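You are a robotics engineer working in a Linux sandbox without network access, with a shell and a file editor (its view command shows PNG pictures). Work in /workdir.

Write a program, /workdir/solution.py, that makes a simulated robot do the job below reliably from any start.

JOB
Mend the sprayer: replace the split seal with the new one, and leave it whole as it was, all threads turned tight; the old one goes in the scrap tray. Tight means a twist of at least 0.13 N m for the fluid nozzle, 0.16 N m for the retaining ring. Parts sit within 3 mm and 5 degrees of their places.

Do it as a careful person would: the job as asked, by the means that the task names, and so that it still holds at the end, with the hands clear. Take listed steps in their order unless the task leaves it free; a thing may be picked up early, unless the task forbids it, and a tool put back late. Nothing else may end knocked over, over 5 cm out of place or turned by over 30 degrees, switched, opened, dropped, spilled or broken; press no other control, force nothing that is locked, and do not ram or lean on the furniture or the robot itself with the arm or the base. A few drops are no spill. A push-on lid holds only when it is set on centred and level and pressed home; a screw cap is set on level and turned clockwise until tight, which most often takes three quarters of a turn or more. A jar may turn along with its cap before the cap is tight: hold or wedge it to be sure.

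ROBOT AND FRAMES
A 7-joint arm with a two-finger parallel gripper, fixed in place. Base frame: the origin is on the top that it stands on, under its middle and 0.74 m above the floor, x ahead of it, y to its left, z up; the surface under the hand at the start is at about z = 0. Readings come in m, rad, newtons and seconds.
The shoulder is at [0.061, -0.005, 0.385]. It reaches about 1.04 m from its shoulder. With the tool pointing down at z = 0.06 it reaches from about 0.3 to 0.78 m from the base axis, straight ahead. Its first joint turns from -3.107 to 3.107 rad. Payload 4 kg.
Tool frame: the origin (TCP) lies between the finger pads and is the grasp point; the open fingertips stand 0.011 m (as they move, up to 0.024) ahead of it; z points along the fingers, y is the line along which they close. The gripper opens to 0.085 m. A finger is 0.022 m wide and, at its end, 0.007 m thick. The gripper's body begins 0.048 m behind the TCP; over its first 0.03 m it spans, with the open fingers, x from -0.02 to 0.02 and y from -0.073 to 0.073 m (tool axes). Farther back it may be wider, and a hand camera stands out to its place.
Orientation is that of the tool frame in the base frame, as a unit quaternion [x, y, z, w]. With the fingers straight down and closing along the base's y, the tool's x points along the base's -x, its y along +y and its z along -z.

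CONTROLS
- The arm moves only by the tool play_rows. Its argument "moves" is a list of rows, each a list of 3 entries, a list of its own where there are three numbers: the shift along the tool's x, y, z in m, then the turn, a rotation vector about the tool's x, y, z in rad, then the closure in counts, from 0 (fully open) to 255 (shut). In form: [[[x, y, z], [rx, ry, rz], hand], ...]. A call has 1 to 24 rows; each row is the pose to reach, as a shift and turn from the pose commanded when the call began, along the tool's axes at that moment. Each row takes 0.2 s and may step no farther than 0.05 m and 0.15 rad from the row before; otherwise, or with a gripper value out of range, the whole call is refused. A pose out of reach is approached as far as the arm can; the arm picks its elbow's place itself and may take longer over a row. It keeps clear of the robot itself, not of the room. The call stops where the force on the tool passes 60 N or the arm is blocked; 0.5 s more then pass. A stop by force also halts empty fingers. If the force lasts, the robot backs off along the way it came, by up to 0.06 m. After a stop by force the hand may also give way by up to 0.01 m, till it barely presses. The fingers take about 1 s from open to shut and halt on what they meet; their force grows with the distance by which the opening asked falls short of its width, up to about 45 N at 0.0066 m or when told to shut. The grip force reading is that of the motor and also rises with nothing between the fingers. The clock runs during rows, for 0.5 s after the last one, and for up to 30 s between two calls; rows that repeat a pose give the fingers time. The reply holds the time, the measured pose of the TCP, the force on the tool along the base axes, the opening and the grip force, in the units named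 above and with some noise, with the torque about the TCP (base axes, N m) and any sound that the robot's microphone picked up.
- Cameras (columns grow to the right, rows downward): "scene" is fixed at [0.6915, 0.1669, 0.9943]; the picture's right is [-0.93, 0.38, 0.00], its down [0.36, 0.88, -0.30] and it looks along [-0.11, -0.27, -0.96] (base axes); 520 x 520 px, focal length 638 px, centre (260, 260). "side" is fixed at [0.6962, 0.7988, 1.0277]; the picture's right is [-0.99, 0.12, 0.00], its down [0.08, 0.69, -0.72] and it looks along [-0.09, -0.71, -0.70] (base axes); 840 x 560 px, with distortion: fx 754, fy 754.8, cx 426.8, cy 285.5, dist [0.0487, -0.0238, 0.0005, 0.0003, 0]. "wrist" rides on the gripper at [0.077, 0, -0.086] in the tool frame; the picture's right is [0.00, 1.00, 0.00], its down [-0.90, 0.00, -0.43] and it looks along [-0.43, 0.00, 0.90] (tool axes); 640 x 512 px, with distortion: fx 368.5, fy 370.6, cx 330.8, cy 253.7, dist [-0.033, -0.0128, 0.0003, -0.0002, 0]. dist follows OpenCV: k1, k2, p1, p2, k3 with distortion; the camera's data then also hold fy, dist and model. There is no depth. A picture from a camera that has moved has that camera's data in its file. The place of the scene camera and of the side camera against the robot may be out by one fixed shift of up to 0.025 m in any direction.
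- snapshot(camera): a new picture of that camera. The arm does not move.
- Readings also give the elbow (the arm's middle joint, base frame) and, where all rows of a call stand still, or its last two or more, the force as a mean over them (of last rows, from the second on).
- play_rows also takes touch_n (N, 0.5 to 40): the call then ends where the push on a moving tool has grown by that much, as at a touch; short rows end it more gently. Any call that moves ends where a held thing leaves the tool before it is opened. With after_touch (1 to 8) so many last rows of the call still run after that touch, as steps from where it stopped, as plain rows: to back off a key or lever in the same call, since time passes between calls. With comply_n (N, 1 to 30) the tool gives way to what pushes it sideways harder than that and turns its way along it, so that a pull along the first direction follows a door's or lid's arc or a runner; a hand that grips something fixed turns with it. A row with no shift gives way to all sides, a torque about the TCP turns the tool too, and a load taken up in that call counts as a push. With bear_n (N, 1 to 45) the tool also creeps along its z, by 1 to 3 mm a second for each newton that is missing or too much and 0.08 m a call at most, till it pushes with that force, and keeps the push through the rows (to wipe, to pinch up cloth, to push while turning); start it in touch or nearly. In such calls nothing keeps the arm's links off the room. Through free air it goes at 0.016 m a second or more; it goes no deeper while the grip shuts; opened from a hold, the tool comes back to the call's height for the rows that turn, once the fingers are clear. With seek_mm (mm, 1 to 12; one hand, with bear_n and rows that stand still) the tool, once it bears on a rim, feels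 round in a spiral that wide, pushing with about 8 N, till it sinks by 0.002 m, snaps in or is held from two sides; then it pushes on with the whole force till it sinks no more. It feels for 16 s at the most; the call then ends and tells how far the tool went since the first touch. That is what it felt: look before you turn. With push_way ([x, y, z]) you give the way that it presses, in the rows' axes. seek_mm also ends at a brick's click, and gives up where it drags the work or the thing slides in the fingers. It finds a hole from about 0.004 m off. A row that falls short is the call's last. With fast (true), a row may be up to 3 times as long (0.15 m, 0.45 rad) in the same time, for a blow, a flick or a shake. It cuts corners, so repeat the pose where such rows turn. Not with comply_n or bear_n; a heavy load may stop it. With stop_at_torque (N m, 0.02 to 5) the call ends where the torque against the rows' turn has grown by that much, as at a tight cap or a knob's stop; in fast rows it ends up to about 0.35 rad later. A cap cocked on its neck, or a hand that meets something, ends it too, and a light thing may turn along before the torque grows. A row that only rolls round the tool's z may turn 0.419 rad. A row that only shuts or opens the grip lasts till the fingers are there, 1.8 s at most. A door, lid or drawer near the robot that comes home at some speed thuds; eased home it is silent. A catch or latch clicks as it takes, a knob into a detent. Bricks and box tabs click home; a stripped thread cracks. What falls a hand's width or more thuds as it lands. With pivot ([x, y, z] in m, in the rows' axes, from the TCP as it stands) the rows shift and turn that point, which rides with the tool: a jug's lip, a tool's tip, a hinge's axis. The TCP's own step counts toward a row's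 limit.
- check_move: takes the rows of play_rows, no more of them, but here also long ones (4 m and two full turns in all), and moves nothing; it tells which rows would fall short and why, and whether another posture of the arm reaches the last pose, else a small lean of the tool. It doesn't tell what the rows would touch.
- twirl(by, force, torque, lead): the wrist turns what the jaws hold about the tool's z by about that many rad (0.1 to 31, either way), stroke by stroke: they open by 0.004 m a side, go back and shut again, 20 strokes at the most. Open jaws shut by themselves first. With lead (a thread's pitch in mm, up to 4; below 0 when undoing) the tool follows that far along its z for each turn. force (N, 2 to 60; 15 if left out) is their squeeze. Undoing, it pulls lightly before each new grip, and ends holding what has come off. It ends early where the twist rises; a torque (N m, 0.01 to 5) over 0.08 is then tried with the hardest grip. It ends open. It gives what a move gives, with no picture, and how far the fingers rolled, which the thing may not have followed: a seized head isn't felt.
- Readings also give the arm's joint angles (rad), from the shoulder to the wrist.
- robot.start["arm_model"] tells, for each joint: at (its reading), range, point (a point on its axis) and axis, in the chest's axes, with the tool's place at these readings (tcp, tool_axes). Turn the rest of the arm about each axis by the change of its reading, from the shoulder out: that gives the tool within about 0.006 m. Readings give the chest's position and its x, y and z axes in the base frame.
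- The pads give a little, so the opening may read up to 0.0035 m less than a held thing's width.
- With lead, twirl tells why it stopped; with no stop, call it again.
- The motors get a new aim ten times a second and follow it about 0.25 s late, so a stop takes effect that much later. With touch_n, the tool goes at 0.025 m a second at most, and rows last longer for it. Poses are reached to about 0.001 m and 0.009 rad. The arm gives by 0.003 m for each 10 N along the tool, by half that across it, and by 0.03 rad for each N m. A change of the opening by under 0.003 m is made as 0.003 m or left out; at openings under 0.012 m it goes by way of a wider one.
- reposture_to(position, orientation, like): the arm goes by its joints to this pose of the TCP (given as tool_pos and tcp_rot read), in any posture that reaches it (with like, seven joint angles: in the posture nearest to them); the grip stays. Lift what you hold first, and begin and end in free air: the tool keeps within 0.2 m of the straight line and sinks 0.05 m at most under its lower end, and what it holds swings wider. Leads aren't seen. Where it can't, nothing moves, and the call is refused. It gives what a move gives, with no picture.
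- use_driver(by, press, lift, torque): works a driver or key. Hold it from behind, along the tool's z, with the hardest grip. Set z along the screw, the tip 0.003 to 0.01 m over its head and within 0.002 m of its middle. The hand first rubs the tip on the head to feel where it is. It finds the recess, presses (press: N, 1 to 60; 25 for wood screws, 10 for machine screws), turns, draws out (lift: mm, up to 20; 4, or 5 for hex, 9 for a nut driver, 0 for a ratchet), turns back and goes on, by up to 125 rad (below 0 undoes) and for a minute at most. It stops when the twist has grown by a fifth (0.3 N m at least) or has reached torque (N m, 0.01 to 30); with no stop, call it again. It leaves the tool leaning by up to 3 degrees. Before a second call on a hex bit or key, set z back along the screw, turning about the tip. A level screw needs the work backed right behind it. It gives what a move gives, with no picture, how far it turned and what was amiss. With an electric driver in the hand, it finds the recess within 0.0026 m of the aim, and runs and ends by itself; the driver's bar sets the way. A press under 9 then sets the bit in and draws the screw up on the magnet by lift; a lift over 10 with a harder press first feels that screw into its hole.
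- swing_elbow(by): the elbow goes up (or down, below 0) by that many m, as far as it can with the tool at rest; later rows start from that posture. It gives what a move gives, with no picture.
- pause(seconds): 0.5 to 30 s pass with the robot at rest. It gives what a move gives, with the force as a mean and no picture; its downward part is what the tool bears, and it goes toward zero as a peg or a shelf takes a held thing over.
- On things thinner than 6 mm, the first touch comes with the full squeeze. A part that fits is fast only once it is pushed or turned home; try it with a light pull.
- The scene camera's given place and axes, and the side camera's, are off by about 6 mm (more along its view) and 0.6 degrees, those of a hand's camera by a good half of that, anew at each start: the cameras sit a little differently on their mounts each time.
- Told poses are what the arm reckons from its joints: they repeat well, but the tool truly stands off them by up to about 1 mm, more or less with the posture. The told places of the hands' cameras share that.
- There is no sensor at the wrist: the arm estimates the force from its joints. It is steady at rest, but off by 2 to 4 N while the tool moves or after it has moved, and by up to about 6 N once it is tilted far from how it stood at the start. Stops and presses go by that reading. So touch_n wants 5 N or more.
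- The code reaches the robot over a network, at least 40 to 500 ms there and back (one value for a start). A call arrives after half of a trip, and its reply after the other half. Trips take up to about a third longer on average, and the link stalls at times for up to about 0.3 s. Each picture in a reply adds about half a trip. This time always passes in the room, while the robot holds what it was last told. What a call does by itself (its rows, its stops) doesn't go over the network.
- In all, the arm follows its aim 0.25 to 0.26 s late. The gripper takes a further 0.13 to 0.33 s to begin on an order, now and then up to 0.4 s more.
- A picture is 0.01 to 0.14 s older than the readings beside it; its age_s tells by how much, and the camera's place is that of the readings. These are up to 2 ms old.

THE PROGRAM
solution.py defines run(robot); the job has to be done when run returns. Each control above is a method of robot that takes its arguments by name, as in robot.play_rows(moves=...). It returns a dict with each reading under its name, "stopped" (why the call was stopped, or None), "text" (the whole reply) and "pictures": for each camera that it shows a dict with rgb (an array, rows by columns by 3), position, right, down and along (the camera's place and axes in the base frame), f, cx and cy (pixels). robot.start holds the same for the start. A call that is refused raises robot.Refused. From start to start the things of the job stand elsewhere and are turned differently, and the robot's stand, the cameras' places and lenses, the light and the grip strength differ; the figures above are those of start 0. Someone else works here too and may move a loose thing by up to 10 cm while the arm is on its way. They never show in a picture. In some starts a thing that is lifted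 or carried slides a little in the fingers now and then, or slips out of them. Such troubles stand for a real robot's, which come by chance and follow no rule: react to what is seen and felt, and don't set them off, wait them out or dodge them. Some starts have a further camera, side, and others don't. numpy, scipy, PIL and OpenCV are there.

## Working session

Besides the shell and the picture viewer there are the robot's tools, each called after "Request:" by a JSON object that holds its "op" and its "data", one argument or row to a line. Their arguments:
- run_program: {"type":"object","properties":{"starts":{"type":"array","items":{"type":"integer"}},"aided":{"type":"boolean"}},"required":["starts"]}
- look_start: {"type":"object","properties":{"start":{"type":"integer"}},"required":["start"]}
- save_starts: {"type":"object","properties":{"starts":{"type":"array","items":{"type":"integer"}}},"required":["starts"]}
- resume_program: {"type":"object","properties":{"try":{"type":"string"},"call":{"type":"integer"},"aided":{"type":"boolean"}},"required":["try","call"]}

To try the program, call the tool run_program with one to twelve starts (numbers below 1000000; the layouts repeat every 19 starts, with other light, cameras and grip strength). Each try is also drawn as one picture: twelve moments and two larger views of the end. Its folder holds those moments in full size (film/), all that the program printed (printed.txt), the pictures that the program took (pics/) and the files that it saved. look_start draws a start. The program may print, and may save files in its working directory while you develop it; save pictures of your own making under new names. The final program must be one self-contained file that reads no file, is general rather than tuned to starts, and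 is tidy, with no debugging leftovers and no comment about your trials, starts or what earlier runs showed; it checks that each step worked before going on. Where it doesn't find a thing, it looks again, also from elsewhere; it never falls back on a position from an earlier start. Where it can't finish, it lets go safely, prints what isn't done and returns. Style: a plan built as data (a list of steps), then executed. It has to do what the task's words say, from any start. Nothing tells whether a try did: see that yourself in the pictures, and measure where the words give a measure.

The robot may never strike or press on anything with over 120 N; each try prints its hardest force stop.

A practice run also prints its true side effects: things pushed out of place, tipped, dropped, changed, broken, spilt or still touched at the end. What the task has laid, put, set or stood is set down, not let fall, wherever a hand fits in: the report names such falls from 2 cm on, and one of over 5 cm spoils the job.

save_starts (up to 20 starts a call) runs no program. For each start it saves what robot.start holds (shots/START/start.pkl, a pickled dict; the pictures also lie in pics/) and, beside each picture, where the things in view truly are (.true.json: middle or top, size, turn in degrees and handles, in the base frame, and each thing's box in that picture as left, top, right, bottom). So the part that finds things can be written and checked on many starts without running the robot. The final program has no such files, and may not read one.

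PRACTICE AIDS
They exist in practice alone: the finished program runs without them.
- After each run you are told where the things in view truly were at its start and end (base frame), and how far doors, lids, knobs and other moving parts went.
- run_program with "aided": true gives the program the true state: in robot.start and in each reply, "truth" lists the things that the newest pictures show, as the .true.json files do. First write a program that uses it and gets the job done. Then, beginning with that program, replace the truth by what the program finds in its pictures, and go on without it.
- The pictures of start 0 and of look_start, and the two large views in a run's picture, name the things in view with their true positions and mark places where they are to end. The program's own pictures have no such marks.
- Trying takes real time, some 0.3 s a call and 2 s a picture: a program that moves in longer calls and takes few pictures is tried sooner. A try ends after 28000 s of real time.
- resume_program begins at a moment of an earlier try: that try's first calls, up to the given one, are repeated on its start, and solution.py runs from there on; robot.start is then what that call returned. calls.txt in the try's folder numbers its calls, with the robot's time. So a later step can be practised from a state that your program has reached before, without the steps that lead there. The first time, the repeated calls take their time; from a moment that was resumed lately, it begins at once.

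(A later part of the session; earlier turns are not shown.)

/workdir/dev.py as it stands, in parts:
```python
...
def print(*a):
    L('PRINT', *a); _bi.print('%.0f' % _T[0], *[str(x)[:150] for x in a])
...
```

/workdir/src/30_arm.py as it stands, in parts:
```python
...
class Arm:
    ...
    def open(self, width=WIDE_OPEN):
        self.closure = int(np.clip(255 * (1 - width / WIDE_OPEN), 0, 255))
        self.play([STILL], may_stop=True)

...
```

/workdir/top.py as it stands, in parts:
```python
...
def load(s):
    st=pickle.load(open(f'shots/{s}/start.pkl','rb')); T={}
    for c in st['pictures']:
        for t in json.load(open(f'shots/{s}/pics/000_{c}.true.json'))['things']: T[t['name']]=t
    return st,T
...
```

```bash
cd /workdir && cat src/40_bench.py src/50_look.py
```

```text
# ---------------------------------------------------------------- what stands where

TRAY = "scrap tray"
CELL, TALL = 0.01, 0.28  # of the bench's map; the height allowed for what isn't known
LEANS = np.radians([0, -8, 8, -16, 16, -24, 24, 32, 40, 48])
ROLLS = np.radians(np.arange(-150, 151, 15))


def hand_points(opening):
    """Points all through the hand and wrist, in the tool frame."""
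    return np.concatenate([lattice(*[np.linspace(*span, 5) for span in box])
                           for box in np.r_[finger_boxes(opening), HAND_BOXES]])


def grasp_pose(part, place, heading, lean=0.0):
    """The pose in which the lowest bit of the pads holds a part that stands at this place."""
    turn, tip = Pose(place, heading, lean).turn, tip_reach(part.width)
    contact = turn.apply([-0.007 * np.clip(lean / 0.3, -1, 1), 0, tip - 0.004])
    depth = tip * np.cos(lean) + 0.011 * abs(np.sin(lean))
    return Pose(place - contact, heading, lean).at(place[2] + part.hold - tip + depth)


class Bench:
    """The gun, the last known places of the loose things, and a map of the bare bench top."""

    def __init__(self, gun):
        self.gun, self.level, self.places = gun, gun.place[2], {}
        self.cells = lattice(np.arange(-0.3, 1.2, CELL), np.arange(-1.1, 1.1, CELL), self.level)
        self.cells = self.cells.reshape(-1, round(2.2 / CELL), 3)
        self.bare = np.zeros(self.cells.shape[:2], bool)
        self.low = self.gun_clearance(self.cells) < 0.02

    def seat(self, part):
        return self.gun.place + part.seat * UP

    def learn(self, view):
        """Add to the map what a view from high up shows."""
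        def patches(colour):
            shown = np.uint8(view.shows(self.cells, colour))
            return cv2.morphologyEx(shown, cv2.MORPH_OPEN, np.ones((3, 3))) > 0

        self.bare |= patches(BENCH_TOP)
        self.low |= patches(TRAY_RED)
        tall = cv2.morphologyEx(np.uint8(~self.bare & ~self.low), cv2.MORPH_OPEN, np.ones((9, 9)))
        self.to_tall = CELL * np.float32(distance_transform_edt(tall == 0)
                                         - distance_transform_edt(tall))
        self.to_cover = CELL * np.float32(distance_transform_edt(self.bare))

    def read(self, layer, points):
        return sample(layer, (points - self.cells[0, 0])[..., [1, 0]] / CELL)

    def gun_clearance(self, points):
        x, y, z = np.moveaxis((points - self.gun.place) @ self.gun.turn.as_matrix(), -1, 0)
        return np.min([np.max([x0 - x, x - x1, y0 - y, y - y1, z - top], 0)
                       for (x0, x1), (y0, y1), (_, top) in GUN_BOXES], 0)

    def loose_clearance(self, points, but):
        """The distance of points from the loose things other than these."""
        gaps = [np.ones(points.shape[:-1])]
        for thing, place in self.places.items():
            radius, height = (0.08, TRAY_RIM) if thing is TRAY else thing.section.max(0)
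            if thing not in but:
                gaps.append(np.maximum(apart(points, place) - radius,
                                       points[..., 2] - place[2] - height))
        return np.min(gaps, 0)

    def tall_clearance(self, points):
        return np.maximum(self.read(self.to_tall, points), points[..., 2] - TALL)

    def is_taken(self, place, part):
        """Whether something other than this part is known to be at a place."""
        others = self.loose_clearance(place, but=(part, TRAY))
        return min(self.gun_clearance(place), others) < 0.005

    def is_open(self, start, goal):
        """Whether the way between two poses leads past all that is tall."""
        points = hand_points(WIDE_OPEN)[::3]
        return all(self.tall_clearance(pose.place + pose.turn.apply(points)).min() > 0.015
                   for pose in arc(start, goal, 0.03))

    def approach(self, part, place, leans=LEANS, but=()):
        """The cost and pose of the best way to hold a part at a place, coming from above."""
        points, choices = hand_points(part.width + 0.02), []
        for lean, roll in itertools.product(leans, ROLLS):
            pose = grasp_pose(part, place, bearing(place) + roll, lean)
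            if all(apart(each.within_reach().place, pose.place) < 1e-6
                   for each in (pose, pose.at(LOW))):
                hand = pose.place + pose.turn.apply(points)
                gap = min(self.gun_clearance(hand).min(),
                          self.loose_clearance(hand, (part, *but)).min())
                cramp = max(0.015 - gap, 0) + 0.2 * max(0.03 - self.tall_clearance(hand).min(), 0)
                awkward = 0.1 * abs(roll) + (0.5 + abs(lean) * (1 + abs(roll))) * (lean != 0)
                if gap > 0:
                    choices.append((150 * cramp + awkward, pose))
        return min(choices, key=lambda choice: choice[0], default=(np.inf, None))

    def free_spot(self, part, lean=0.0):
        """A bare place near the gun with room all round, and the pose to put a part there."""
        spots = self.cells[::2, ::2].reshape(-1, 3)
        out = apart(spots, SHOULDER)
        lacks = [0.04 - self.read(self.to_cover, spots), 0.13 - self.read(self.to_tall, spots),
                 0.075 - self.gun_clearance(spots), 0.075 - self.loose_clearance(spots, (part,)),
                 0.34 - out, out - 0.63]
        costs = apart(spots, self.gun.place) + 8 * np.maximum(lacks, 0).sum(0)
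        best = [k for k in np.argsort(costs)[:30 if lean else 3]]
        choices = [(*self.approach(part, spots[k], [lean]), k) for k in best]
        cost, pose, k = min(choices, key=lambda choice: choice[0] + 5 * costs[choice[2]])
        if pose is None:
            raise Setback(f"there is no room to put the {part.name} down")
        return spots[k], pose


# ---------------------------------------------------------------- looking round

HOVER = 0.045  # the hand looks at a thing from this far over its grasp
GAPE = 0.02    # and is this much wider open than the thing


class Scout:
    """Takes the hand about, and finds things with its camera."""

    def __init__(self, robot):
        self.arm = Arm(robot)
        self.fixed_cameras = [name for name in robot.start["pictures"] if name != "wrist"]
        self.rig = self.bench_tint = self.bench = None

    def look(self):
        view = View(self.arm.picture(), self.rig, self.arm.opening, self.bench_tint)
        if self.bench and view.hand_place[2] > HIGH - 0.01:
            self.bench.learn(view)
        return view

    def travel(self, goal):
        """Go to a pose: directly if it is close by, or else up, across and down."""
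        start, z = self.arm.pose, goal.place[2]
        if apart(start.place, goal.place) < 0.02 and (start.turn.inv() * goal.turn).magnitude() < 0.2:
            self.arm.rise(z)
        else:
            z = max(z, LOW)
            if not (self.bench and self.bench.is_open(start.at(max(start.place[2], z)), goal.at(z))):
                z = max(z, HIGH)
            self.arm.rise(z)
            self.arm.raise_elbow()
            self.arm.move(goal.at(z).within_reach())
            if z > LOW > goal.place[2]:
                self.arm.move(goal.at(LOW))
        self.arm.move(goal, 0.025)

    def search(self, sightings, near=None):
        """Sightings by the wrist camera: round a place, where fixed cameras hint, then all over."""
        def lookouts():
            if near is not None:
                yield near
            for camera in self.fixed_cameras:
                yield from (hint.place for hint in sightings(View(self.arm.picture(camera)))[:2])
            yield from SHOULDER + 0.5 * way(np.array([0, 0.8, 1.6, -0.8, -1.6]))

        for place in lookouts():
            for roll in (0, 2.1, -2.1):
                self.travel(facing(place, HIGH, roll).within_reach())
                yield from sightings(self.look())

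    def survey(self):
        """Find the gun, calibrate the wrist camera on it and map the bench round it."""
        self.bench = self.bench_tint = None
        self.arm.open()
        self.arm.straighten()
        self.rig = rig_from_pads(self.arm.picture(), self.arm.reading)
        gun = next(self.search(gun_sightings), None)
        if gun is None:
            raise Setback("the gun is nowhere to be seen")
        shots = []
        for z, roll in ((HIGH, 0), (HIGH, 1.25), (HIGH, 2.5), (0.18, 2.1), (0.18, 0), (0.18, -2.1),
                        (HIGH, -2.5), (HIGH, -1.25)):
            pose = facing(gun.place, z, roll)
            self.arm.move(pose.at(self.arm.pose.place[2]))
            self.arm.move(pose)
            shots.append((self.arm.picture(), self.arm.reading))
        self.rig, gun = calibrate(self.rig, shots, gun)
        views = [View(picture, self.rig, WIDE_OPEN) for picture, _ in shots]
        self.bench_tint = np.median([view.usual_tint for view in views], 0)
        self.bench = Bench(gun)
        for view in views:
            self.bench.learn(view)

    def loose_sightings(self, view, part):
        return [fit for fit in upright_sightings(view, part, self.bench.level, BENCH_TOP)
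                if not self.bench.is_taken(fit.place, part)]

    def inspect(self, part, place):
        """Follow a part from this place till the hand hovers over it; returns its grasp."""
        self.arm.open(part.width + GAPE)
        for _ in range(4):
            _, pose = self.bench.approach(part, place)
            if pose is None:
                return None
            self.travel(pose.raised(HOVER))
            view = self.look()
            fit = fit_part(view, part, place, 0.004)
            if not is_seen(view, part, fit):
                fit = next(iter(self.loose_sightings(view, part)), None)
            if fit is None:
                return None
            self.bench.places[part] = fit.place
            if apart(fit.place, place) < 0.004:
                return grasp_pose(part, fit.place, pose.heading, pose.lean)
            place = fit.place
        return None

    def find(self, part):
        """Find a part that stands on the bench and hover over it; returns its grasp."""
        last = self.bench.places.get(part)
        found = self.search(lambda view: self.loose_sightings(view, part), last)
        for place in itertools.chain([] if last is None else [last], (fit.place for fit in found)):
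            pose = self.inspect(part, place)
            if pose:
                return pose
        raise Setback(f"the {part.name} is not found standing within reach")

    def find_tray(self):
        found = self.search(lambda view: tray_sightings(view, self.bench.level),
                            self.bench.places.get(TRAY))
        for tray in found:
            if tray.score > 0.9:
                self.bench.places[TRAY] = tray.place
                return
        raise Setback("the scrap tray is nowhere to be seen")

    def views_of_head(self):
        """Two close views of the gun's head, from opposite sides."""
        first, second = (facing(self.bench.gun.place, 0.172, roll * np.pi) for roll in (0.5, -0.5))
        if self.arm.pose.heading < bearing(first.place):
            first, second = second, first
        self.arm.open()
        self.travel(first)
        view = self.look()
        self.arm.move(second)
        return view, self.look()

    def height_on_gun(self, part):
        """How far over its seat a part shows on the gun."""
        seat = self.bench.seat(part)
        fits = [fit_part(view, part, seat + 0.002 * UP, 0.005, UP[None])
                for view in self.views_of_head()]
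        if np.mean([fit.score for fit in fits]) < part.plain - 0.1:
            return np.inf
        return np.mean([fit.place[2] for fit in fits]) - seat[2]

    def cap_error(self):
        """The angle from the gun's long axis to the line of the cap's horns."""
        yaw = horn_yaw(self.views_of_head(), self.bench.seat(CAP))
        return wrap(yaw - self.bench.gun.turn.as_rotvec()[2], np.pi)
```

```bash
cd /workdir && cat src/60_work.py src/70_plan.py dev.py exa.py lg.py off.py
```

```text
# ---------------------------------------------------------------- the work

STROKE = 5.0  # how far the wrist turns a part in one grip


class Mender(Scout):
    """Handles the parts."""

    def __init__(self, robot):
        super().__init__(robot)
        self.on_gun = {RING, CAP, NOZZLE, BAFFLE, OLD_SEAL}  # the parts that are or may be there
        self.held = self.offset = None                       # the loose part in the hand, and where

    def release(self):
        self.held = None
        self.arm.open(self.arm.opening + GAPE)

    def grip(self, part, pose):
        """Go down to a pose and shut the fingers; returns whether the part is between them."""
        if self.arm.lower(pose, 0.005) > 0.002:
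            raise Setback(f"the fingers met something on their way to the {part.name}")
        self.arm.move(pose, within=0.0008)
        self.arm.squeeze()
        return self.arm.holds(part.width)

    def fit_in_hand(self, view, reach):
        """The held part's place in the tool frame, within reach of its last, and its score."""
        place = view.hand_place + view.hand_turn.apply(self.offset)
        fit = fit_part(view, self.held, place, reach, way(self.arm.pose.heading)[None])
        return view.hand_turn.inv().apply(fit.place - view.hand_place), fit.score

    def has_slid(self):
        view = self.look()
        (near, near_score), (best, score) = (self.fit_in_hand(view, r) for r in (0.0002, 0.005))
        offset = best if score > near_score + 0.04 else near
        return score < self.held.plain - 0.12 or np.linalg.norm(offset - self.offset) > 0.0009

    def stroke(self, part, turned, angle, **guards):
        """Grip a threaded part afresh, when it is turned so far from tight, and turn it on."""
        pose = facing(self.bench.seat(part), self.bench.seat(part)[2] + part.hold, angle / 2)
        pose = pose.raised(turned / (2 * np.pi) * part.pitch)
        self.arm.open(part.width + 0.008)
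        self.arm.roll(self.arm.pose.heading - pose.heading)
        self.arm.move(pose, within=0.001)
        self.arm.squeeze()
        return self.arm.roll(angle, part.pitch, **guards)

    def lift_off(self, part):
        """Undo a part and lift it off the gun; returns False if it isn't there."""
        seat = self.bench.seat(part)
        pose = facing(seat, seat[2] + part.hold)
        self.arm.open(part.width + GAPE)
        self.travel(pose.at(max(pose.place[2] + 0.02, 0.165)))
        if not self.grip(part, pose):
            self.release()
            return False
        for turned in np.arange(0, THREAD, STROKE) if part.pitch else ():
            self.stroke(part, turned, -STROKE)
        self.bench.places[part] = self.bench.gun.place
        if self.arm.move(self.arm.pose.raised(0.012), 0.003, touch_n=10):
            raise Setback(f"the {part.name} doesn't come off")
        self.held = part
        self.arm.rise(LOW)
        return True

    def pick(self, part):
        """Pick a part up from the bench."""
        pose = self.find(part)
        if not self.grip(part, pose):
            raise Setback(f"the fingers missed the {part.name}")
        self.held = part
        self.on_gun.add(part)
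        place, turn = self.arm.measured
        self.offset = turn.inv().apply(self.bench.places[part] - place) * [1, 0, 1]
        self.offset, _ = self.fit_in_hand(self.look(), 0.003)
        self.arm.rise(LOW)

    def take(self, part):
        """Get a part into the hand, from the gun or the bench."""
        if not (part in self.on_gun and self.lift_off(part)):
            self.pick(part)

    def set_down(self, pose):
        """Lower the held part from its hover till it stands, and let go."""
        gap = self.arm.lower(pose.raised(-0.006), 0.003)
        if gap > 0.018:
            raise Setback(f"something is in the way of the {self.held.name}")
        self.on_gun.discard(self.held)
        self.release()
        self.arm.move(pose.raised(HOVER), 0.025)

    def park(self):
        """Stand the held part on a free spot of the bench."""
        part, lean = self.held, self.arm.pose.lean
        spot, pose = self.bench.free_spot(part, lean if abs(lean) > 0.05 else 0.0)
        self.bench.places[part] = spot
        self.travel(pose.raised(HOVER))
        self.set_down(pose)
        view = self.look()
        fit = fit_part(view, part, spot, 0.004)
        if not is_seen(view, part, fit):
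            raise Setback(f"the {part.name} doesn't show where it was put")
        self.bench.places[part] = fit.place

    def mount(self, part):
        """Lower the held part onto the gun till it rests on its seat or its thread."""
        seat = self.bench.seat(part)
        pose = Pose(seat, bearing(seat))
        pose = pose._replace(place=seat - pose.turn.apply(self.offset))
        entry = pose.raised(part.entry - part.seat + 0.004)
        self.travel(entry.raised(0.008))
        if self.has_slid():
            raise Setback(f"the {part.name} has slid in the fingers")
        self.arm.move(entry, within=0.0006)
        highest = 0.002 + (0.001 + part.pitch * THREAD / (2 * np.pi)) * (part.pitch > 0)
        for attempt in range(3):
            self.arm.lower((self.arm.pose if attempt else pose).at(pose.place[2] - 0.004))
            if self.arm.pose.place[2] - pose.place[2] < highest:
                self.held = None
                return
            if attempt == 0:
                self.arm.play([STILL] * 4, bear_n=10, seek_mm=3)
        raise Setback(f"the {part.name} doesn't go on")

    # The steps of the plan.

    def take_off(self, part):
        self.take(part)
        self.park()

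    def scrap(self, part):
        self.take(part)
        for _ in range(3):
            place = self.bench.places[TRAY]
            _, pose = self.bench.approach(part, place, but=(TRAY,))
            if pose is None:
                raise Setback("the scrap tray is out of reach")
            self.travel(pose.at(0.11))
            if self.look().share(circle(0.04, 0.003, place)[0], TRAY_RED) > 0.72:
                break
            self.find_tray()
        else:
            raise Setback("the scrap tray is not where it seemed")
        self.bench.places[part] = place
        self.arm.move(pose.raised(HOVER), 0.025)
        self.set_down(pose)
        if not upright_sightings(self.look(), part, place[2], TRAY_RED):
            raise Setback(f"the {part.name} doesn't show in the tray")

    def put_on(self, part):
        if part in self.on_gun:
            self.take_off(part)
        self.pick(part)
        while abs(self.arm.pose.lean) > 0.05:
            self.park()
            self.pick(part)
        self.mount(part)
        del self.bench.places[part]
        if part.pitch:
            self.arm.move(self.arm.pose.raised(0.0005))
            self.arm.roll(STROKE / 2, part.pitch)
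            for left in np.arange(THREAD - STROKE / 2, STROKE, -STROKE):
                if self.stroke(part, left, STROKE, stop_at_torque=0.4):
                    break
        self.release()
        if self.height_on_gun(part) > 0.002:
            raise Setback(f"the {part.name} doesn't sit on its seat")

    def tighten(self, part):
        seat = self.bench.seat(part)
        pose = facing(seat, seat[2] + part.hold + 0.0003)
        self.travel(pose.at(0.165))
        if not self.grip(part, pose):
            raise Setback(f"the {part.name} is not on the gun")
        stopped = self.arm.call("twirl", True, by=8, force=20, lead=1000 * part.pitch, torque=0.25)
        if "twist" not in (stopped or ""):
            raise Setback(f"the {part.name} doesn't get tight")
        self.arm.move(pose)
        for _ in range(2):
            self.arm.squeeze()
            self.arm.roll(0.3, stop_at_torque=0.35)
            self.arm.call("pause", seconds=1)
            self.arm.open(part.width + 0.008)
            self.arm.call("pause", seconds=1)
        if self.height_on_gun(part) > 0.0015:
            raise Setback(f"the {part.name} doesn't sit on its seat")

    def align_cap(self):
        """Turn the cap by its horns till they lie along the gun."""
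        seat, yaw = self.bench.seat(CAP), self.bench.gun.turn.as_rotvec()[2]
        for _ in range(4):
            error = self.cap_error()
            if abs(error) < np.radians(1.5):
                return
            pose = facing(seat, seat[2] + 0.0488, wrap(yaw + error / 2 - bearing(seat), np.pi))
            start, end = (pose._replace(heading=pose.heading + s * error / 2) for s in (1, -1))
            self.arm.open(0.035)
            self.travel(start.raised(0.012))
            self.arm.lower(start, 0.005)
            self.arm.move(start, within=0.0008)
            self.arm.squeeze()
            self.arm.move(end)
            self.arm.open(0.035)
        raise Setback("the cap's horns don't stay along the gun")

    def check_cap(self):
        if abs(self.cap_error()) > np.radians(3.5):
            raise Setback("the cap has turned")

    def withdraw(self):
        self.arm.open()
        self.arm.rise(HIGH)

    def recover(self):
        """Get the hand empty and clear after a setback."""
        if self.held and self.arm.holds(self.held.width):
            self.arm.rise(LOW)
            self.park()
        elif self.held:
            self.bench.places[self.held] = self.arm.pose.at(self.bench.level).place
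        self.release()
        self.arm.rise(LOW)


# ---------------------------------------------------------------- the plan

PLAN = [
    ("find the gun", Mender.survey),
    ("find the new seal", Mender.find, NEW_SEAL),
    ("find the scrap tray", Mender.find_tray),
    ("take off the retaining ring", Mender.take_off, RING),
    ("take off the air cap", Mender.take_off, CAP),
    ("take off the fluid nozzle", Mender.take_off, NOZZLE),
    ("take off the air baffle", Mender.take_off, BAFFLE),
    ("put the split seal in the scrap tray", Mender.scrap, OLD_SEAL),
    ("put on the new seal", Mender.put_on, NEW_SEAL),
    ("put on the air baffle", Mender.put_on, BAFFLE),
    ("screw on the fluid nozzle", Mender.put_on, NOZZLE),
    ("tighten the fluid nozzle", Mender.tighten, NOZZLE),
    ("put on the air cap", Mender.put_on, CAP),
    ("set the cap's horns along the gun", Mender.align_cap),
    ("screw on the retaining ring", Mender.put_on, RING),
    ("tighten the retaining ring", Mender.tighten, RING),
    ("check the cap", Mender.check_cap),
    ("take the hand away", Mender.withdraw),
]
ATTEMPTS = 4


def works(what, action, *arguments):
    try:
        action(*arguments)
    except Setback as setback:
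        print(f"Setback ({what}): {setback}")
        return False
    return True


def run(robot):
    mender = Mender(robot)
    for number, (what, action, *arguments) in enumerate(PLAN):
        for _ in range(ATTEMPTS):
            if works(what, action, mender, *arguments):
                break
            any(works("clear the hand", mender.recover) for _ in range(ATTEMPTS))
        else:
            works("take the hand away", mender.withdraw)
            print("Not done:", "; ".join(step[0] for step in PLAN[number:]))
            return
    print("The sprayer is mended.")


# ================= development logging (not part of the final program)
import pickle as _pk, sys as _sys, traceback as _tb, builtins as _bi
np.set_printoptions(suppress=True, precision=4, linewidth=220)
_LOG = None; _K = {}; _M = [None]; _N = [0, 0]; _T = [0.0]
def L(*a):
    _bi.print('%6.1f #%d' % (_T[0], _N[0]), *a, file=_LOG, flush=True)
def print(*a):
    L('PRINT', *a); _bi.print('%.0f' % _T[0], *[str(x)[:150] for x in a])
def _tr(n):
    t = _K.get(n)
    return None if t is None else (t.get('centre', t.get('top')), t.get('yaw'), t.get('tilt'))
class _Proxy:
    def __init__(s, r):
        s._r = r; s.start = r.start; s.Refused = r.Refused; s._last = r.start; s._ref = None; s._upd(r.start)
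    def _upd(s, rep):
        m = _M[0]; held = m.held.name if m and m.held else None
        for t in rep.get('truth', []):
            c = np.array(t.get('centre', t.get('top'))); k = _K.get(t['name'])
            if t['name'] == held and 'tool_pos' in rep:
                o = Rot.from_quat(rep['tcp_rot']).inv().apply(c - rep['tool_pos']) * 1000
                if s._ref is None or s._ref[0] != held: s._ref = held, o
                if np.abs(o - s._ref[1]).max() > 1.8: L('SLID', held, (o - s._ref[1]).round(1), t['tilt'], c); s._ref = held, o
            elif k is not None and t['name'] != held and np.linalg.norm(k['c'] - c) > 0.016: L('MOVED', t['name'], k['c'], c, t.get('tilt'))
            _K[t['name']] = dict(t, c=c)
        if not held: s._ref = None
    def __getattr__(s, name):
        def f(**kw):
            _N[0] += 1
            rep = getattr(s._r, name)(**kw)
            if name == 'snapshot':
                m = _M[0]; pic = dict(rep['pictures'][kw['camera']]); _N[1] += 1
                _pk.dump((pic, {k: v for k, v in s._last.items() if k not in ('pictures', 'text')}, rep.get('truth', []), m and m.held and m.held.name), open('p%04d.pkl' % _N[0], 'wb'))
            else:
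                s._last = rep; _T[0] = rep['clock']
                extra = {k: v for k, v in kw.items() if k != 'moves'}
                L('  .', name[:5], len(kw.get('moves', [])), extra or '', rep['tool_pos'], 'F', rep['ft_force'], 'Tz', rep['torque'][2], 'w', rep['width'], 'j', rep['joint angles'][2::4], (rep['stopped'] or '')[:110])
                if name in ('twirl',) or 'seek_mm' in kw or 'sound' in rep['text'] or 'heard' in rep['text']:
                    skip = ('clock', 'tool_pos', 'tcp_rot', 'ft_force', 'torque:', 'width', 'grasp_force', 'joint angles', 'elbow', 'chest', 'mean', 'joints')
                    L('   |', ' | '.join(l for l in rep['text'].split('\n') if not l.startswith(skip)))
            s._upd(rep)
            return rep
        return f
def _short(x):
    if isinstance(x, Part): return x.name
    if isinstance(x, Pose): return 'P(%s h%.3f l%.2f)' % (x.place, x.heading, x.lean)
    if isinstance(x, Sighting): return 'S(%s %.2f)' % (x.place, x.score)
    if isinstance(x, (list, tuple)): return '[' + ', '.join(map(_short, x)) + ']'
    if isinstance(x, (View, Scout, Bench)): return ''
    if isinstance(x, float): return '%.4f' % x
    return str(x)
def _wrap(owner, name):
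    g = owner[name] if isinstance(owner, dict) else getattr(owner, name)
    def f(*a, **k):
        r = g(*a, **k); p = [x for x in a if isinstance(x, Part)] or ([CAP] if 'cap' in name else [a[0].held] if 'in_hand' in name else [])
        L(name, ' '.join(map(_short, a)), '->', _short(r), _tr(p[0].name) if p else '')
        return r
    if isinstance(owner, dict): owner[name] = f
    else: setattr(owner, name, f)
for _n in ('fit_in_hand', 'height_on_gun', 'cap_error', 'inspect', 'mount', 'loose_sightings', 'grip', 'set_down'): _wrap(Mender, _n)
for _n in ('gun_sightings', 'tray_sightings', 'is_seen'): _wrap(globals(), _n)
_wrap(Bench, 'free_spot')
_works = works
def works(what, action, *a):
    if a and isinstance(a[0], Mender): _M[0] = a[0]
    L('STEP', what); r = _works(what, action, *a); m = _M[0]
    if m.bench:
        _pk.dump((tuple(m.rig), tuple(m.bench.gun), m.bench_tint, m.bench.bare, m.bench.low), open('cal.pkl', 'wb'))
        if what == 'find the gun': L('GUN', m.bench.gun.place, np.degrees(m.bench.gun.turn.as_rotvec()[2]), m.bench.gun.score, _tr('air cap'))
    return r
_run = run
def run(robot):
    global _LOG
    _LOG = open('log.txt', 'w')
    try: _run(_Proxy(robot))
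    except Exception: L(_tb.format_exc()); _bi.print(_tb.format_exc()[-900:])
    for n in _K: L('END', n, _tr(n))

def _tighten(self, part):
    seat = self.bench.seat(part); a = self.arm
    pose = facing(seat, seat[2] + part.hold + 0.0003, 2.45)
    self.travel(pose.at(0.165)); self.look(); a.lower(pose, 0.005)
    for rep in range(3):
        a.open(part.width + 0.008); a.roll(a.pose.heading - pose.heading); a.move(pose)
        if rep < 2: a.squeeze()
        out = []; t0 = a.reading['torque'][2]
        for k in range(12 if rep != 1 else 8):
            a.roll(0.4, part.pitch * (rep == 0)); out.append((_K[part.name]['yaw'], a.reading['torque'][2]))
        L('TIGHT', part.name, rep, t0, 'g', a.reading['grasp_force'], ' '.join('%d/%.2f' % o for o in out))
    self.height_on_gun(part)
def _drops(self):
    a = self.arm; rng = np.random.default_rng(int(a.reading['clock'] * 10))
    spot, _ = self.bench.free_spot(OLD_SEAL)
    for rep in range(3):
        for part in (NOZZLE, CAP, RING, BAFFLE):
            try:
                self.travel(facing(self.bench.gun.place, HIGH, 2)); a.picture('scene'); c = _K[part.name]['c']
                if c[2] > 0.025 or c[2] < -0.002: L('SKIP', part.name); continue
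                cost, pose = self.bench.approach(part, c * [1, 1, 0], [0])
                if pose is None: L('SKIP', part.name); continue
                pose = pose.at(max(0.0262, c[2] + 0.012)); a.open(part.width + 0.03); self.travel(pose.raised(0.05)); a.lower(pose, 0.005); a.squeeze()
                if a.opening < 0.005: L('MISS', part.name); a.open(); a.rise(LOW); continue
                before = _tr(part.name); a.rise(LOW); del self.bench.places[part]
                spot, pose = self.bench.free_spot(part)
                self.travel(pose._replace(lean=rng.uniform(0.05, 0.5)).at(rng.uniform(0.07, 0.195))); z = a.pose.place[2]
                a.open(); a.call('pause', seconds=4); a.picture('scene'); a.call('pause', seconds=0.5); c = _K[part.name]['c']
                L('DROP', part.name, before, 'z %.3f' % z, 'went %.3f' % apart(c, spot), _K[part.name])
                self.bench.places[part] = c * [1, 1, 0]
                self.travel(facing(spot, HIGH, 0).within_reach()); self.look(); L('PIC high', part.name)
                if c[2] > 0.025 or c[2] < -0.002: continue
                cost, pose = self.bench.approach(part, c * [1, 1, 0], [0])
                if pose is None: continue
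                for roll in (1.57, 0, -1.57):
                    p = facing(c + [0.004, -0.003, 0], 0.14, roll)
                    (self.travel if roll > 1 else a.move)(p); self.look(); L('PIC close', part.name)
            except Setback as e:
                L('SETBACK', e); a.open(); a.rise(LOW)
_run2 = run
def run(robot):
    if robot.start['tool_pos'][0] in DROPS: PLAN[7:] = [('drops', _drops)]
    else: PLAN[11] = ('tight', _tighten, NOZZLE); PLAN[15] = ('tight', _tighten, RING)
    _run2(robot)
DROPS = [0.4951, 0.3429, 0.2081, 0.4001, 0.4571, 0.4743]
from off import *
import re
def cal(d):
    rig,gun,tint,bare,low=pickle.load(open(d+'/cal.pkl','rb')); return Rig(*rig),Sighting(*gun),tint
def shot(d,n):
    pic,last,T,held=pickle.load(open('%s/p%04d.pkl'%(d,n),'rb')); rig,gun,tint=cal(d)
    v=View(pic,rig,last['width'],tint); v.T={t['name']:t for t in T}; v.last=last; v.held=held; v.gun=gun; return v
def calls(d,pat): return [int(l.split()[1][1:]) for l in open(d+'/log.txt') if re.search(pat,l) and l.split()[1][0]=='#']
def crop(v,c,half=60,size=300,g=0.7):
    px=v.pixel(np.array(c)); z=size/2/half; m=np.array([[z,0,size/2-px[0]*z],[0,z,size/2-px[1]*z]])
    return cv2.warpAffine(np.uint8(255*(v.rgb[...,::-1]/255.)**g),m,(size,size),flags=cv2.INTER_CUBIC)
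import glob,pickle,os,time,collections,sys
from mont import mont
for f in sorted(glob.glob('/workdir/src/*.py')): exec(compile(open(f).read(),f,'exec'))
np.set_printoptions(suppress=True,precision=3,linewidth=200)
from data import shots,RUNS,label
PARTS={p.name:p for p in (RING,CAP,NOZZLE,BAFFLE,NEW_SEAL,OLD_SEAL)}
def overlay(v,P,size=300,margin=1.5,gamma=0.7):
    px=v.pixel(P); c=(px.min(0)+px.max(0))/2; z=size/margin/max(np.ptp(px,axis=0).max(),20); m=np.array([[z,0,size/2-c[0]*z],[0,z,size/2-c[1]*z]])
    im=cv2.warpAffine(np.uint8(255*(v.rgb[...,::-1]/255.)**gamma),m,(size,size),flags=cv2.INTER_CUBIC)
    for p in px@m[:,:2].T+m[:,2]: cv2.circle(im,tuple(np.round(p).astype(int)),1,(0,255,0),-1)
    return im
```

```bash
cd /workdir && grep -h "TIGHT" runs/016_*/log.txt | cut -c1-200 | head -40; echo; grep -H "MOVED\|SLID" runs/015_*/log.txt | cut -c1-170 | head -50; python -c "
import pickle
s=pickle.load(open('shots/0/start.pkl','rb'))
for j in s['arm_model']['joints'] if 'joints' in s['arm_model'] else s['arm_model'].items(): print(j)
"; ls runs/016_start2 | grep -v pkl
```

```text
 519.3 #285 TIGHT fluid nozzle 0 -0.02 g 51.4 68/-0.09 45/-0.09 22/-0.18 5/0.05 -2/0.15 -3/0.16 -3/0.14 -3/0.10 -4/0.12 -4/0.22 -4/0.06 -4/-0.04
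 537.0 #297 TIGHT fluid nozzle 1 -0.06 g 51.4 -4/0.20 -5/0.08 -5/0.11 -5/0.00 -5/0.10 -5/0.23 -6/0.04 -6/-0.01
 556.3 #312 TIGHT fluid nozzle 2 -0.15 g 0.0 -6/-0.06 -6/-0.06 -6/-0.01 -6/-0.06 -6/-0.09 -6/-0.01 -6/-0.11 -6/-0.10 -6/-0.07 -6/-0.05 -6/-0.09 -6/-0.04
 816.5 #469 TIGHT retaining ring 0 -0.01 g 48.1 66/0.00 43/-0.07 20/0.23 12/0.73 12/0.80 12/0.72 12/0.91 12/0.80 12/0.88 12/0.88 12/0.76 12/0.71
 834.2 #481 TIGHT retaining ring 1 -0.05 g 50.6 12/0.61 12/0.79 12/0.80 12/0.86 12/0.82 12/0.87 12/0.86 12/0.86
 853.3 #496 TIGHT retaining ring 2 -0.04 g 0.0 12/-0.04 12/-0.08 12/0.01 12/-0.08 12/-0.15 12/-0.06 12/-0.05 12/-0.01 12/-0.06 12/-0.18 12/-0.11 12/-0.06
 548.1 #299 TIGHT fluid nozzle 0 0.16 g 39.6 112/0.08 89/0.07 66/0.19 48/0.34 44/0.28 43/0.32 43/0.26 43/0.07 43/0.15 42/0.25 42/0.37 42/0.24
 564.8 #311 TIGHT fluid nozzle 1 0.0 g 38.9 42/0.26 42/0.40 41/0.30 41/0.35 41/0.14 41/0.41 41/0.31 41/0.15
 583.3 #326 TIGHT fluid nozzle 2 0.15 g 0.1 41/0.04 41/0.12 41/0.08 41/0.11 41/0.04 41/-0.02 41/0.01 41/0.10 41/0.17 41/0.08 41/0.12 41/0.06
 773.7 #434 TIGHT retaining ring 0 0.09 g 38.8 112/0.10 89/0.09 66/0.23 59/0.48 59/0.34 59/0.47 59/0.50 59/0.43 59/0.32 59/0.41 59/0.42 59/0.41
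 792.1 #446 TIGHT retaining ring 1 0.04 g 37.5 59/0.53 59/0.54 59/0.47 59/0.50 59/0.40 59/0.44 59/0.46 59/0.47
 810.8 #461 TIGHT retaining ring 2 0.09 g 0.1 59/-0.02 59/0.08 59/0.11 59/-0.04 59/0.10 59/0.04 59/0.03 59/0.02 59/0.05 59/0.01 59/0.02 59/0.09
 548.4 #282 TIGHT fluid nozzle 0 0.16 g 38.5 157/-0.01 134/0.17 112/0.00 95/0.32 88/0.28 87/0.37 87/0.31 87/0.10 87/0.22 86/0.26 86/0.20 86/0.12
 568.4 #294 TIGHT fluid nozzle 1 0.11 g 38.2 86/0.20 85/0.25 85/0.02 85/0.23 85/0.18 85/0.28 84/0.08 84/0.24
 589.7 #309 TIGHT fluid nozzle 2 -0.07 g 0.1 84/0.09 84/0.08 84/0.05 84/-0.03 84/0.04 84/0.03 84/0.04 84/0.08 84/0.01 84/-0.03 84/0.02 84/0.05
 795.3 #418 TIGHT retaining ring 0 0.06 g 36.9 156/0.08 133/0.11 110/0.30 102/0.55 102/0.61 102/0.72 102/0.90 102/0.87 102/0.76 102/0.84 102/0.74 102/0.73
 815.8 #430 TIGHT retaining ring 1 0.06 g 37.7 102/0.42 102/0.92 102/0.80 102/0.92 102/0.66 102/0.89 102/0.81 102/0.95
 836.1 #445 TIGHT retaining ring 2 -0.05 g 0.1 102/0.06 102/0.02 102/0.09 102/0.06 102/0.03 102/-0.09 102/0.00 102/0.19 102/0.02 102/0.08 102/0.11 102/0.20
 570.2 #330 TIGHT fluid nozzle 0 -0.3 g 38.6 -166/-0.04 171/-0.19 148/-0.10 127/0.15 126/-0.15 126/0.05 126/-0.04 125/-0.04 125/-0.14 125/-0.20 125/0.11 125/0.14
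 586.5 #342 TIGHT fluid nozzle 1 -0.36 g 39.1 124/-0.11 124/-0.06 124/0.04 124/0.15 123/-0.15 123/-0.16 123/0.04 123/-0.10
 604.2 #357 TIGHT fluid nozzle 2 -0.2 g 0.1 123/-0.13 123/-0.22 123/-0.17 123/-0.19 123/-0.21 123/-0.24 123/-0.22 123/-0.19 123/-0.18 123/-0.24 123/-0.28 123/-0.32
 891.6 #537 TIGHT retaining ring 0 -0.21 g 36.1 -157/-0.15 -179/-0.18 158/-0.01 150/-0.04 150/0.15 150/0.15 150/0.12 150/-0.01 150/0.06 150/0.18 150/0.06 150/0.33
 907.9 #549 TIGHT retaining ring 1 -0.26 g 37.4 150/0.13 150/0.09 150/0.17 150/0.06 150/0.02 150/0.11 150/-0.12 150/-0.05
 924.9 #564 TIGHT retaining ring 2 -0.18 g 0.2 150/-0.15 150/-0.17 150/-0.08 150/-0.16 150/-0.24 150/-0.30 150/-0.22 150/-0.15 150/-0.14 150/-0.12 150/-0.18 150/-0.20
 569.7 #283 TIGHT fluid nozzle 0 -0.21 g 50.7 111/-0.11 88/-0.07 65/-0.09 47/0.03 42/0.16 42/0.04 40/0.05 40/0.20 40/0.13 39/-0.08 39/0.07 39/0.05
 589.0 #295 TIGHT fluid nozzle 1 -0.01 g 50.8 39/0.00 39/0.05 39/-0.09 38/0.34 38/0.17 38/0.02 38/0.03 38/-0.04
 610.2 #310 TIGHT fluid nozzle 2 -0.06 g 0.0 38/-0.12 38/-0.06 38/-0.14 38/-0.18 38/-0.15 38/-0.05 38/-0.18 38/-0.14 38/-0.16 38/-0.18 38/-0.01 38/-0.17
 847.0 #434 TIGHT retaining ring 0 -0.23 g 49.2 113/-0.10 90/-0.14 68/-0.02 59/0.76 59/0.94 59/0.75 59/0.91 59/0.72 59/0.66 59/0.55 59/0.61 59/0.54
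 866.7 #446 TIGHT retaining ring 1 -0.21 g 50.3 59/0.80 59/0.67 59/0.62 59/0.83 59/0.88 59/0.75 59/0.80 59/0.69
 888.7 #461 TIGHT retaining ring 2 -0.18 g 0.0 59/-0.24 59/-0.26 59/0.01 59/-0.04 59/-0.13 59/-0.12 59/-0.22 59/-0.12 59/-0.15 59/0.00 59/-0.08 59/-0.16

runs/015_start0/log.txt: 287.5 #145 MOVED fluid nozzle [ 0.619 -0.088  0.126] [0.52  0.16  0.011] 0
runs/015_start13/log.txt: 289.1 #146 MOVED fluid nozzle [0.513 0.089 0.126] [0.621 0.181 0.011] 0
runs/015_start13/log.txt: 648.7 #364 SLID fluid nozzle [-35.7 -71.4  86.7] 0 [0.569 0.236 0.011]
runs/015_start14/log.txt: 309.9 #150 MOVED fluid nozzle [0.4   0.225 0.126] [0.499 0.08  0.011] 0
runs/015_start14/log.txt: 441.9 #223 SLID split seal [-1.3 -0.   2.9] 23 [0.795 0.296 0.318]
runs/015_start14/log.txt: 564.4 #292 SLID split seal [  7.7 143.9 157.8] 77 [0.922 0.194 0.035]
runs/015_start14/log.txt: 566.1 #293 MOVED split seal [0.922 0.194 0.035] [ 1.185  0.25  -0.565] 123
runs/015_start14/log.txt: 567.7 #294 MOVED split seal [ 1.185  0.25  -0.565] [ 1.388  0.209 -0.724] 90
runs/015_start14/log.txt: 568.9 #295 MOVED split seal [ 1.388  0.209 -0.724] [ 1.453  0.203 -0.724] 90
runs/015_start16/log.txt: 257.2 #142 MOVED fluid nozzle [0.325 0.35  0.126] [0.359 0.22  0.011] 0
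runs/015_start7/log.txt: 180.7 #87 SLID retaining ring [-2.   1.  -0.6] 0 [0.34  0.558 0.063]
runs/015_start7/log.txt: 314.6 #151 MOVED fluid nozzle [0.225 0.5   0.126] [0.08  0.46  0.011] 0
runs/015_start8/log.txt: 260.1 #143 MOVED fluid nozzle [0.583 0.018 0.126] [ 0.661 -0.141  0.011] 0
('at', [0.18361, 0.53267, 0.86341, 1.39434, -0.403, 1.39504, -2.46161])
('range', [[-3.05433, 3.05433], [-2.19911, 2.19911], [-3.05433, 3.05433], [0.03491, 2.53073], [-3.05433, 3.05433], [-2.04204, 2.04204], [-3.05433, 3.05433]])
('point', [[0.06, 0.0, -0.1283], [0.061, -0.0053, 0.0], [0.1672, 0.008, 0.1813], [0.2756, 0.0323, 0.36], [0.4386, -0.0918, 0.3214], [0.5199, -0.1572, 0.303], [0.5202, -0.1572, 0.1356]])
('axis', [[0.0, 0.0, 1.0], [-0.1826, 0.9832, 0.0], [-0.4993, -0.0927, -0.8615], [0.5251, 0.7585, -0.386], [-0.7662, 0.6188, 0.1736], [0.6283, 0.778, 0.0002], [-0.001, 0.0006, 1.0]])
('slides', [False, False, False, False, False, False, False])
('tcp', [0.5203, -0.1573, -0.0065])
('tool_axes', [[-1.0, -0.0007, -0.001], [-0.0007, 1.0, -0.0006], [0.001, -0.0006, -1.0]])
calls.txt
film
film.png
log.txt
pics
printed.txt
solution.py
```

```bash
cd /workdir && for d in runs/015_start{0,7,8,16}; do echo $d; grep -A3 -B1 " \. pause" $d/log.txt | grep -v "^--" | awk '{for(i=1;i<=NF;i++) if($i=="Tz") printf "%s:%s/%s ", $4, $(i+1), $(i+3)}'; echo; done; grep -B2 -A22 "tight$" runs/016_start2/log.txt | sed -n 1,30p | cut -c1-190; cat runs/016_start2/printed.txt | tail -30 | cut -c1-250
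```

```text
runs/015_start0
play_:-0.15/0.0183 pause:-0.18/0.0183 play_:-0.02/0.0276 pause:-0.02/0.0276 play_:0.04/0.0188 play_:0.04/0.0188 pause:0.0/0.0188 play_:0.02/0.0276 pause:0.01/0.0276 play_:0.01/0.0853 play_:-0.06/0.0853 swing:-0.08/0.0853 play_:0.05/0.0444 pause:0.05/0.0444 play_:0.07/0.0532 pause:0.06/0.0532 play_:0.04/0.0444 play_:0.05/0.0444 pause:0.04/0.0444 play_:0.05/0.0532 pause:0.05/0.0532 play_:0.05/0.0853 play_:-0.09/0.0853 swing:-0.09/0.0853 
runs/015_start7
play_:-0.15/0.0188 pause:-0.23/0.0188 play_:-0.26/0.0276 pause:-0.28/0.0276 play_:-0.33/0.0188 play_:-0.22/0.0188 pause:-0.14/0.0188 play_:-0.17/0.0276 pause:-0.17/0.0276 play_:-0.17/0.0848 play_:-0.17/0.0848 play_:-0.08/0.0848 play_:-0.17/0.0444 pause:-0.18/0.0444 play_:-0.19/0.0532 pause:-0.2/0.0532 play_:-0.23/0.0444 play_:0.06/0.0444 pause:0.07/0.0444 play_:-0.21/0.0532 pause:-0.21/0.0532 play_:-0.21/0.0852 play_:-0.33/0.0852 play_:-0.26/0.0852 
runs/015_start8

runs/015_start16
play_:0.04/0.0189 pause:0.01/0.0189 play_:0.03/0.0275 pause:0.03/0.0275 play_:0.02/0.0189 play_:0.07/0.0189 pause:0.01/0.0189 play_:0.02/0.0275 pause:0.02/0.0275 play_:0.03/0.0853 play_:-0.16/0.0853 play_:-0.04/0.0853 play_:0.02/0.0448 pause:0.02/0.0448 play_:-0.07/0.0537 pause:-0.07/0.0537 play_:-0.13/0.0448 play_:-0.07/0.0448 pause:-0.09/0.0448 play_:-0.14/0.0537 pause:-0.14/0.0537 play_:-0.14/0.0853 play_:0.08/0.0853 swing:0.08/0.0853 play_:-0.34/0.0448 pause:-0.39/0.0448 play_:-0.11/0.0524 pause:-0.11/0.0524 play_:-0.14/0.0448 play_:-0.2/0.0448 pause:-0.23/0.0448 play_:0.05/0.0537 pause:0.05/0.0537 play_:0.05/0.0853 play_:-0.13/0.0853 swing:-0.13/0.0853 
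 545.9 #307   . play_ 4  [0.5827, 0.2654, 0.1721] F [-0.7, 0.2, 1.1] Tz -0.26 w 0.0852 j [-0.571, 1.222] 
 545.9 #308 height_on_gun  fluid nozzle -> 0.0002 ([0.583, 0.265, 0.126], -143.0, 0)
 545.9 #308 STEP tight
 547.0 #309   . play_ 2  [0.5825, 0.2655, 0.1946] F [1.0, 1.1, 0.7] Tz -0.26 w 0.0852 j [-0.602, 1.22] 
 548.8 #310   . swing 0 {'by': 0.3} [0.5824, 0.2654, 0.1948] F [0.3, 0.4, 1.1] Tz -0.16 w 0.0852 j [-0.086, 1.518] 
 550.9 #311   . play_ 8  [0.5829, 0.2659, 0.1948] F [0.0, 1.3, 1.3] Tz -0.09 w 0.0852 j [-0.321, 2.265] 
 552.1 #312   . play_ 3  [0.5834, 0.2661, 0.1654] F [-0.4, -0.2, 0.9] Tz -0.19 w 0.0852 j [-0.314, 2.253] 
 553.9 #314   . play_ 6 {'touch_n': 6} [0.5834, 0.2652, 0.1405] F [0.4, 1.5, 2.6] Tz -0.25 w 0.0852 j [-0.283, 2.262] 
 555.7 #315   . play_ 1  [0.5834, 0.2653, 0.1406] F [0.5, 1.5, 2.6] Tz -0.27 w 0.0276 j [-0.283, 2.262] 
 556.5 #316   . play_ 1  [0.5834, 0.2653, 0.1406] F [0.5, 1.5, 2.6] Tz -0.26 w 0.0276 j [-0.283, 2.262] 
 557.5 #317   . play_ 2  [0.5828, 0.2661, 0.1409] F [-0.1, 1.2, 2.6] Tz -0.28 w 0.0276 j [-0.283, 2.26] 
 558.8 #318   . play_ 1  [0.5827, 0.2656, 0.1411] F [-0.8, -0.2, 3.0] Tz -0.3 w 0.0189 j [-0.281, 2.26] 
 559.8 #319   . play_ 2  [0.5828, 0.2658, 0.141] F [-0.8, 0.7, 1.9] Tz -0.04 w 0.0189 j [-0.19, 1.923] 
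 560.7 #320   . play_ 2  [0.5829, 0.2659, 0.1409] F [0.4, -0.3, 0.4] Tz -0.19 w 0.0189 j [-0.099, 1.59] 
 561.6 #321   . play_ 2  [0.5831, 0.2659, 0.1408] F [1.5, 1.1, 2.1] Tz -0.1 w 0.0189 j [-0.007, 1.253] 
 562.6 #322   . play_ 2  [0.5832, 0.2656, 0.1408] F [1.4, 1.7, 1.7] Tz 0.15 w 0.0189 j [0.115, 0.948] 
 563.5 #323   . play_ 2  [0.583, 0.2652, 0.1407] F [0.2, -0.5, 2.9] Tz -0.15 w 0.0189 j [0.209, 0.604] 
 564.5 #324   . play_ 2  [0.5834, 0.2655, 0.1408] F [1.3, 0.3, 1.4] Tz 0.05 w 0.0189 j [0.3, 0.267] 
 565.4 #325   . play_ 2  [0.5826, 0.2653, 0.1408] F [1.8, -2.4, 1.2] Tz -0.04 w 0.0189 j [0.393, -0.077] 
 566.4 #326   . play_ 2  [0.5834, 0.2652, 0.1407] F [0.4, -2.0, 3.4] Tz -0.04 w 0.0189 j [0.504, -0.4] 
 567.3 #327   . play_ 2  [0.5822, 0.2659, 0.1407] F [-0.4, -0.3, 3.0] Tz -0.14 w 0.0189 j [0.593, -0.757] 
 568.3 #328   . play_ 2  [0.5826, 0.266, 0.1407] F [-0.3, -0.1, 4.3] Tz -0.2 w 0.0189 j [0.672, -1.107] 
 569.2 #329   . play_ 2  [0.5831, 0.2662, 0.1407] F [1.1, 0.4, 0.8] Tz 0.11 w 0.0189 j [0.771, -1.449] 
 570.2 #330   . play_ 2  [0.5834, 0.2659, 0.1406] F [0.0, -0.5, 1.3] Tz 0.14 w 0.0189 j [0.845, -1.81] 
 570.2 #330 TIGHT fluid nozzle 0 -0.3 g 38.6 -166/-0.04 171/-0.19 148/-0.10 127/0.15 126/-0.15 126/0.05 126/-0.04 125/-0.04 125/-0.14 125/-0.20 125/0.11 125/0.14
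--
 865.0 #514   . play_ 4  [0.5831, 0.2655, 0.172] F [0.0, 0.5, 0.8] Tz -0.13 w 0.0852 j [-0.874, 1.061] 
 865.0 #515 height_on_gun  retaining ring -> 0.0014 ([0.583, 0.265, 0.107], -134.0, 0)
 865.0 #515 STEP tight
 866.0 #516   . play_ 2  [0.583, 0.2656, 0.1948] F [0.0, 0.1, 1.2] Tz -0.21 w 0.0852 j [-0.885, 1.077] 
164 Setback (take off the air cap): something is in the way of the air cap
171 Setback (clear the hand): something is in the way of the air cap
178 Setback (clear the hand): something is in the way of the air cap
186 Setback (clear the hand): something is in the way of the air cap
192 Setback (clear the hand): something is in the way of the air cap
714 Setback (screw on the retaining ring): the retaining ring has slid in the fingers
721 Setback (clear the hand): something is in the way of the retaining ring
728 Setback (clear the hand): something is in the way of the retaining ring
735 Setback (clear the hand): something is in the way of the retaining ring
741 Setback (clear the hand): something is in the way of the retaining ring
950 The sprayer is mended.
```

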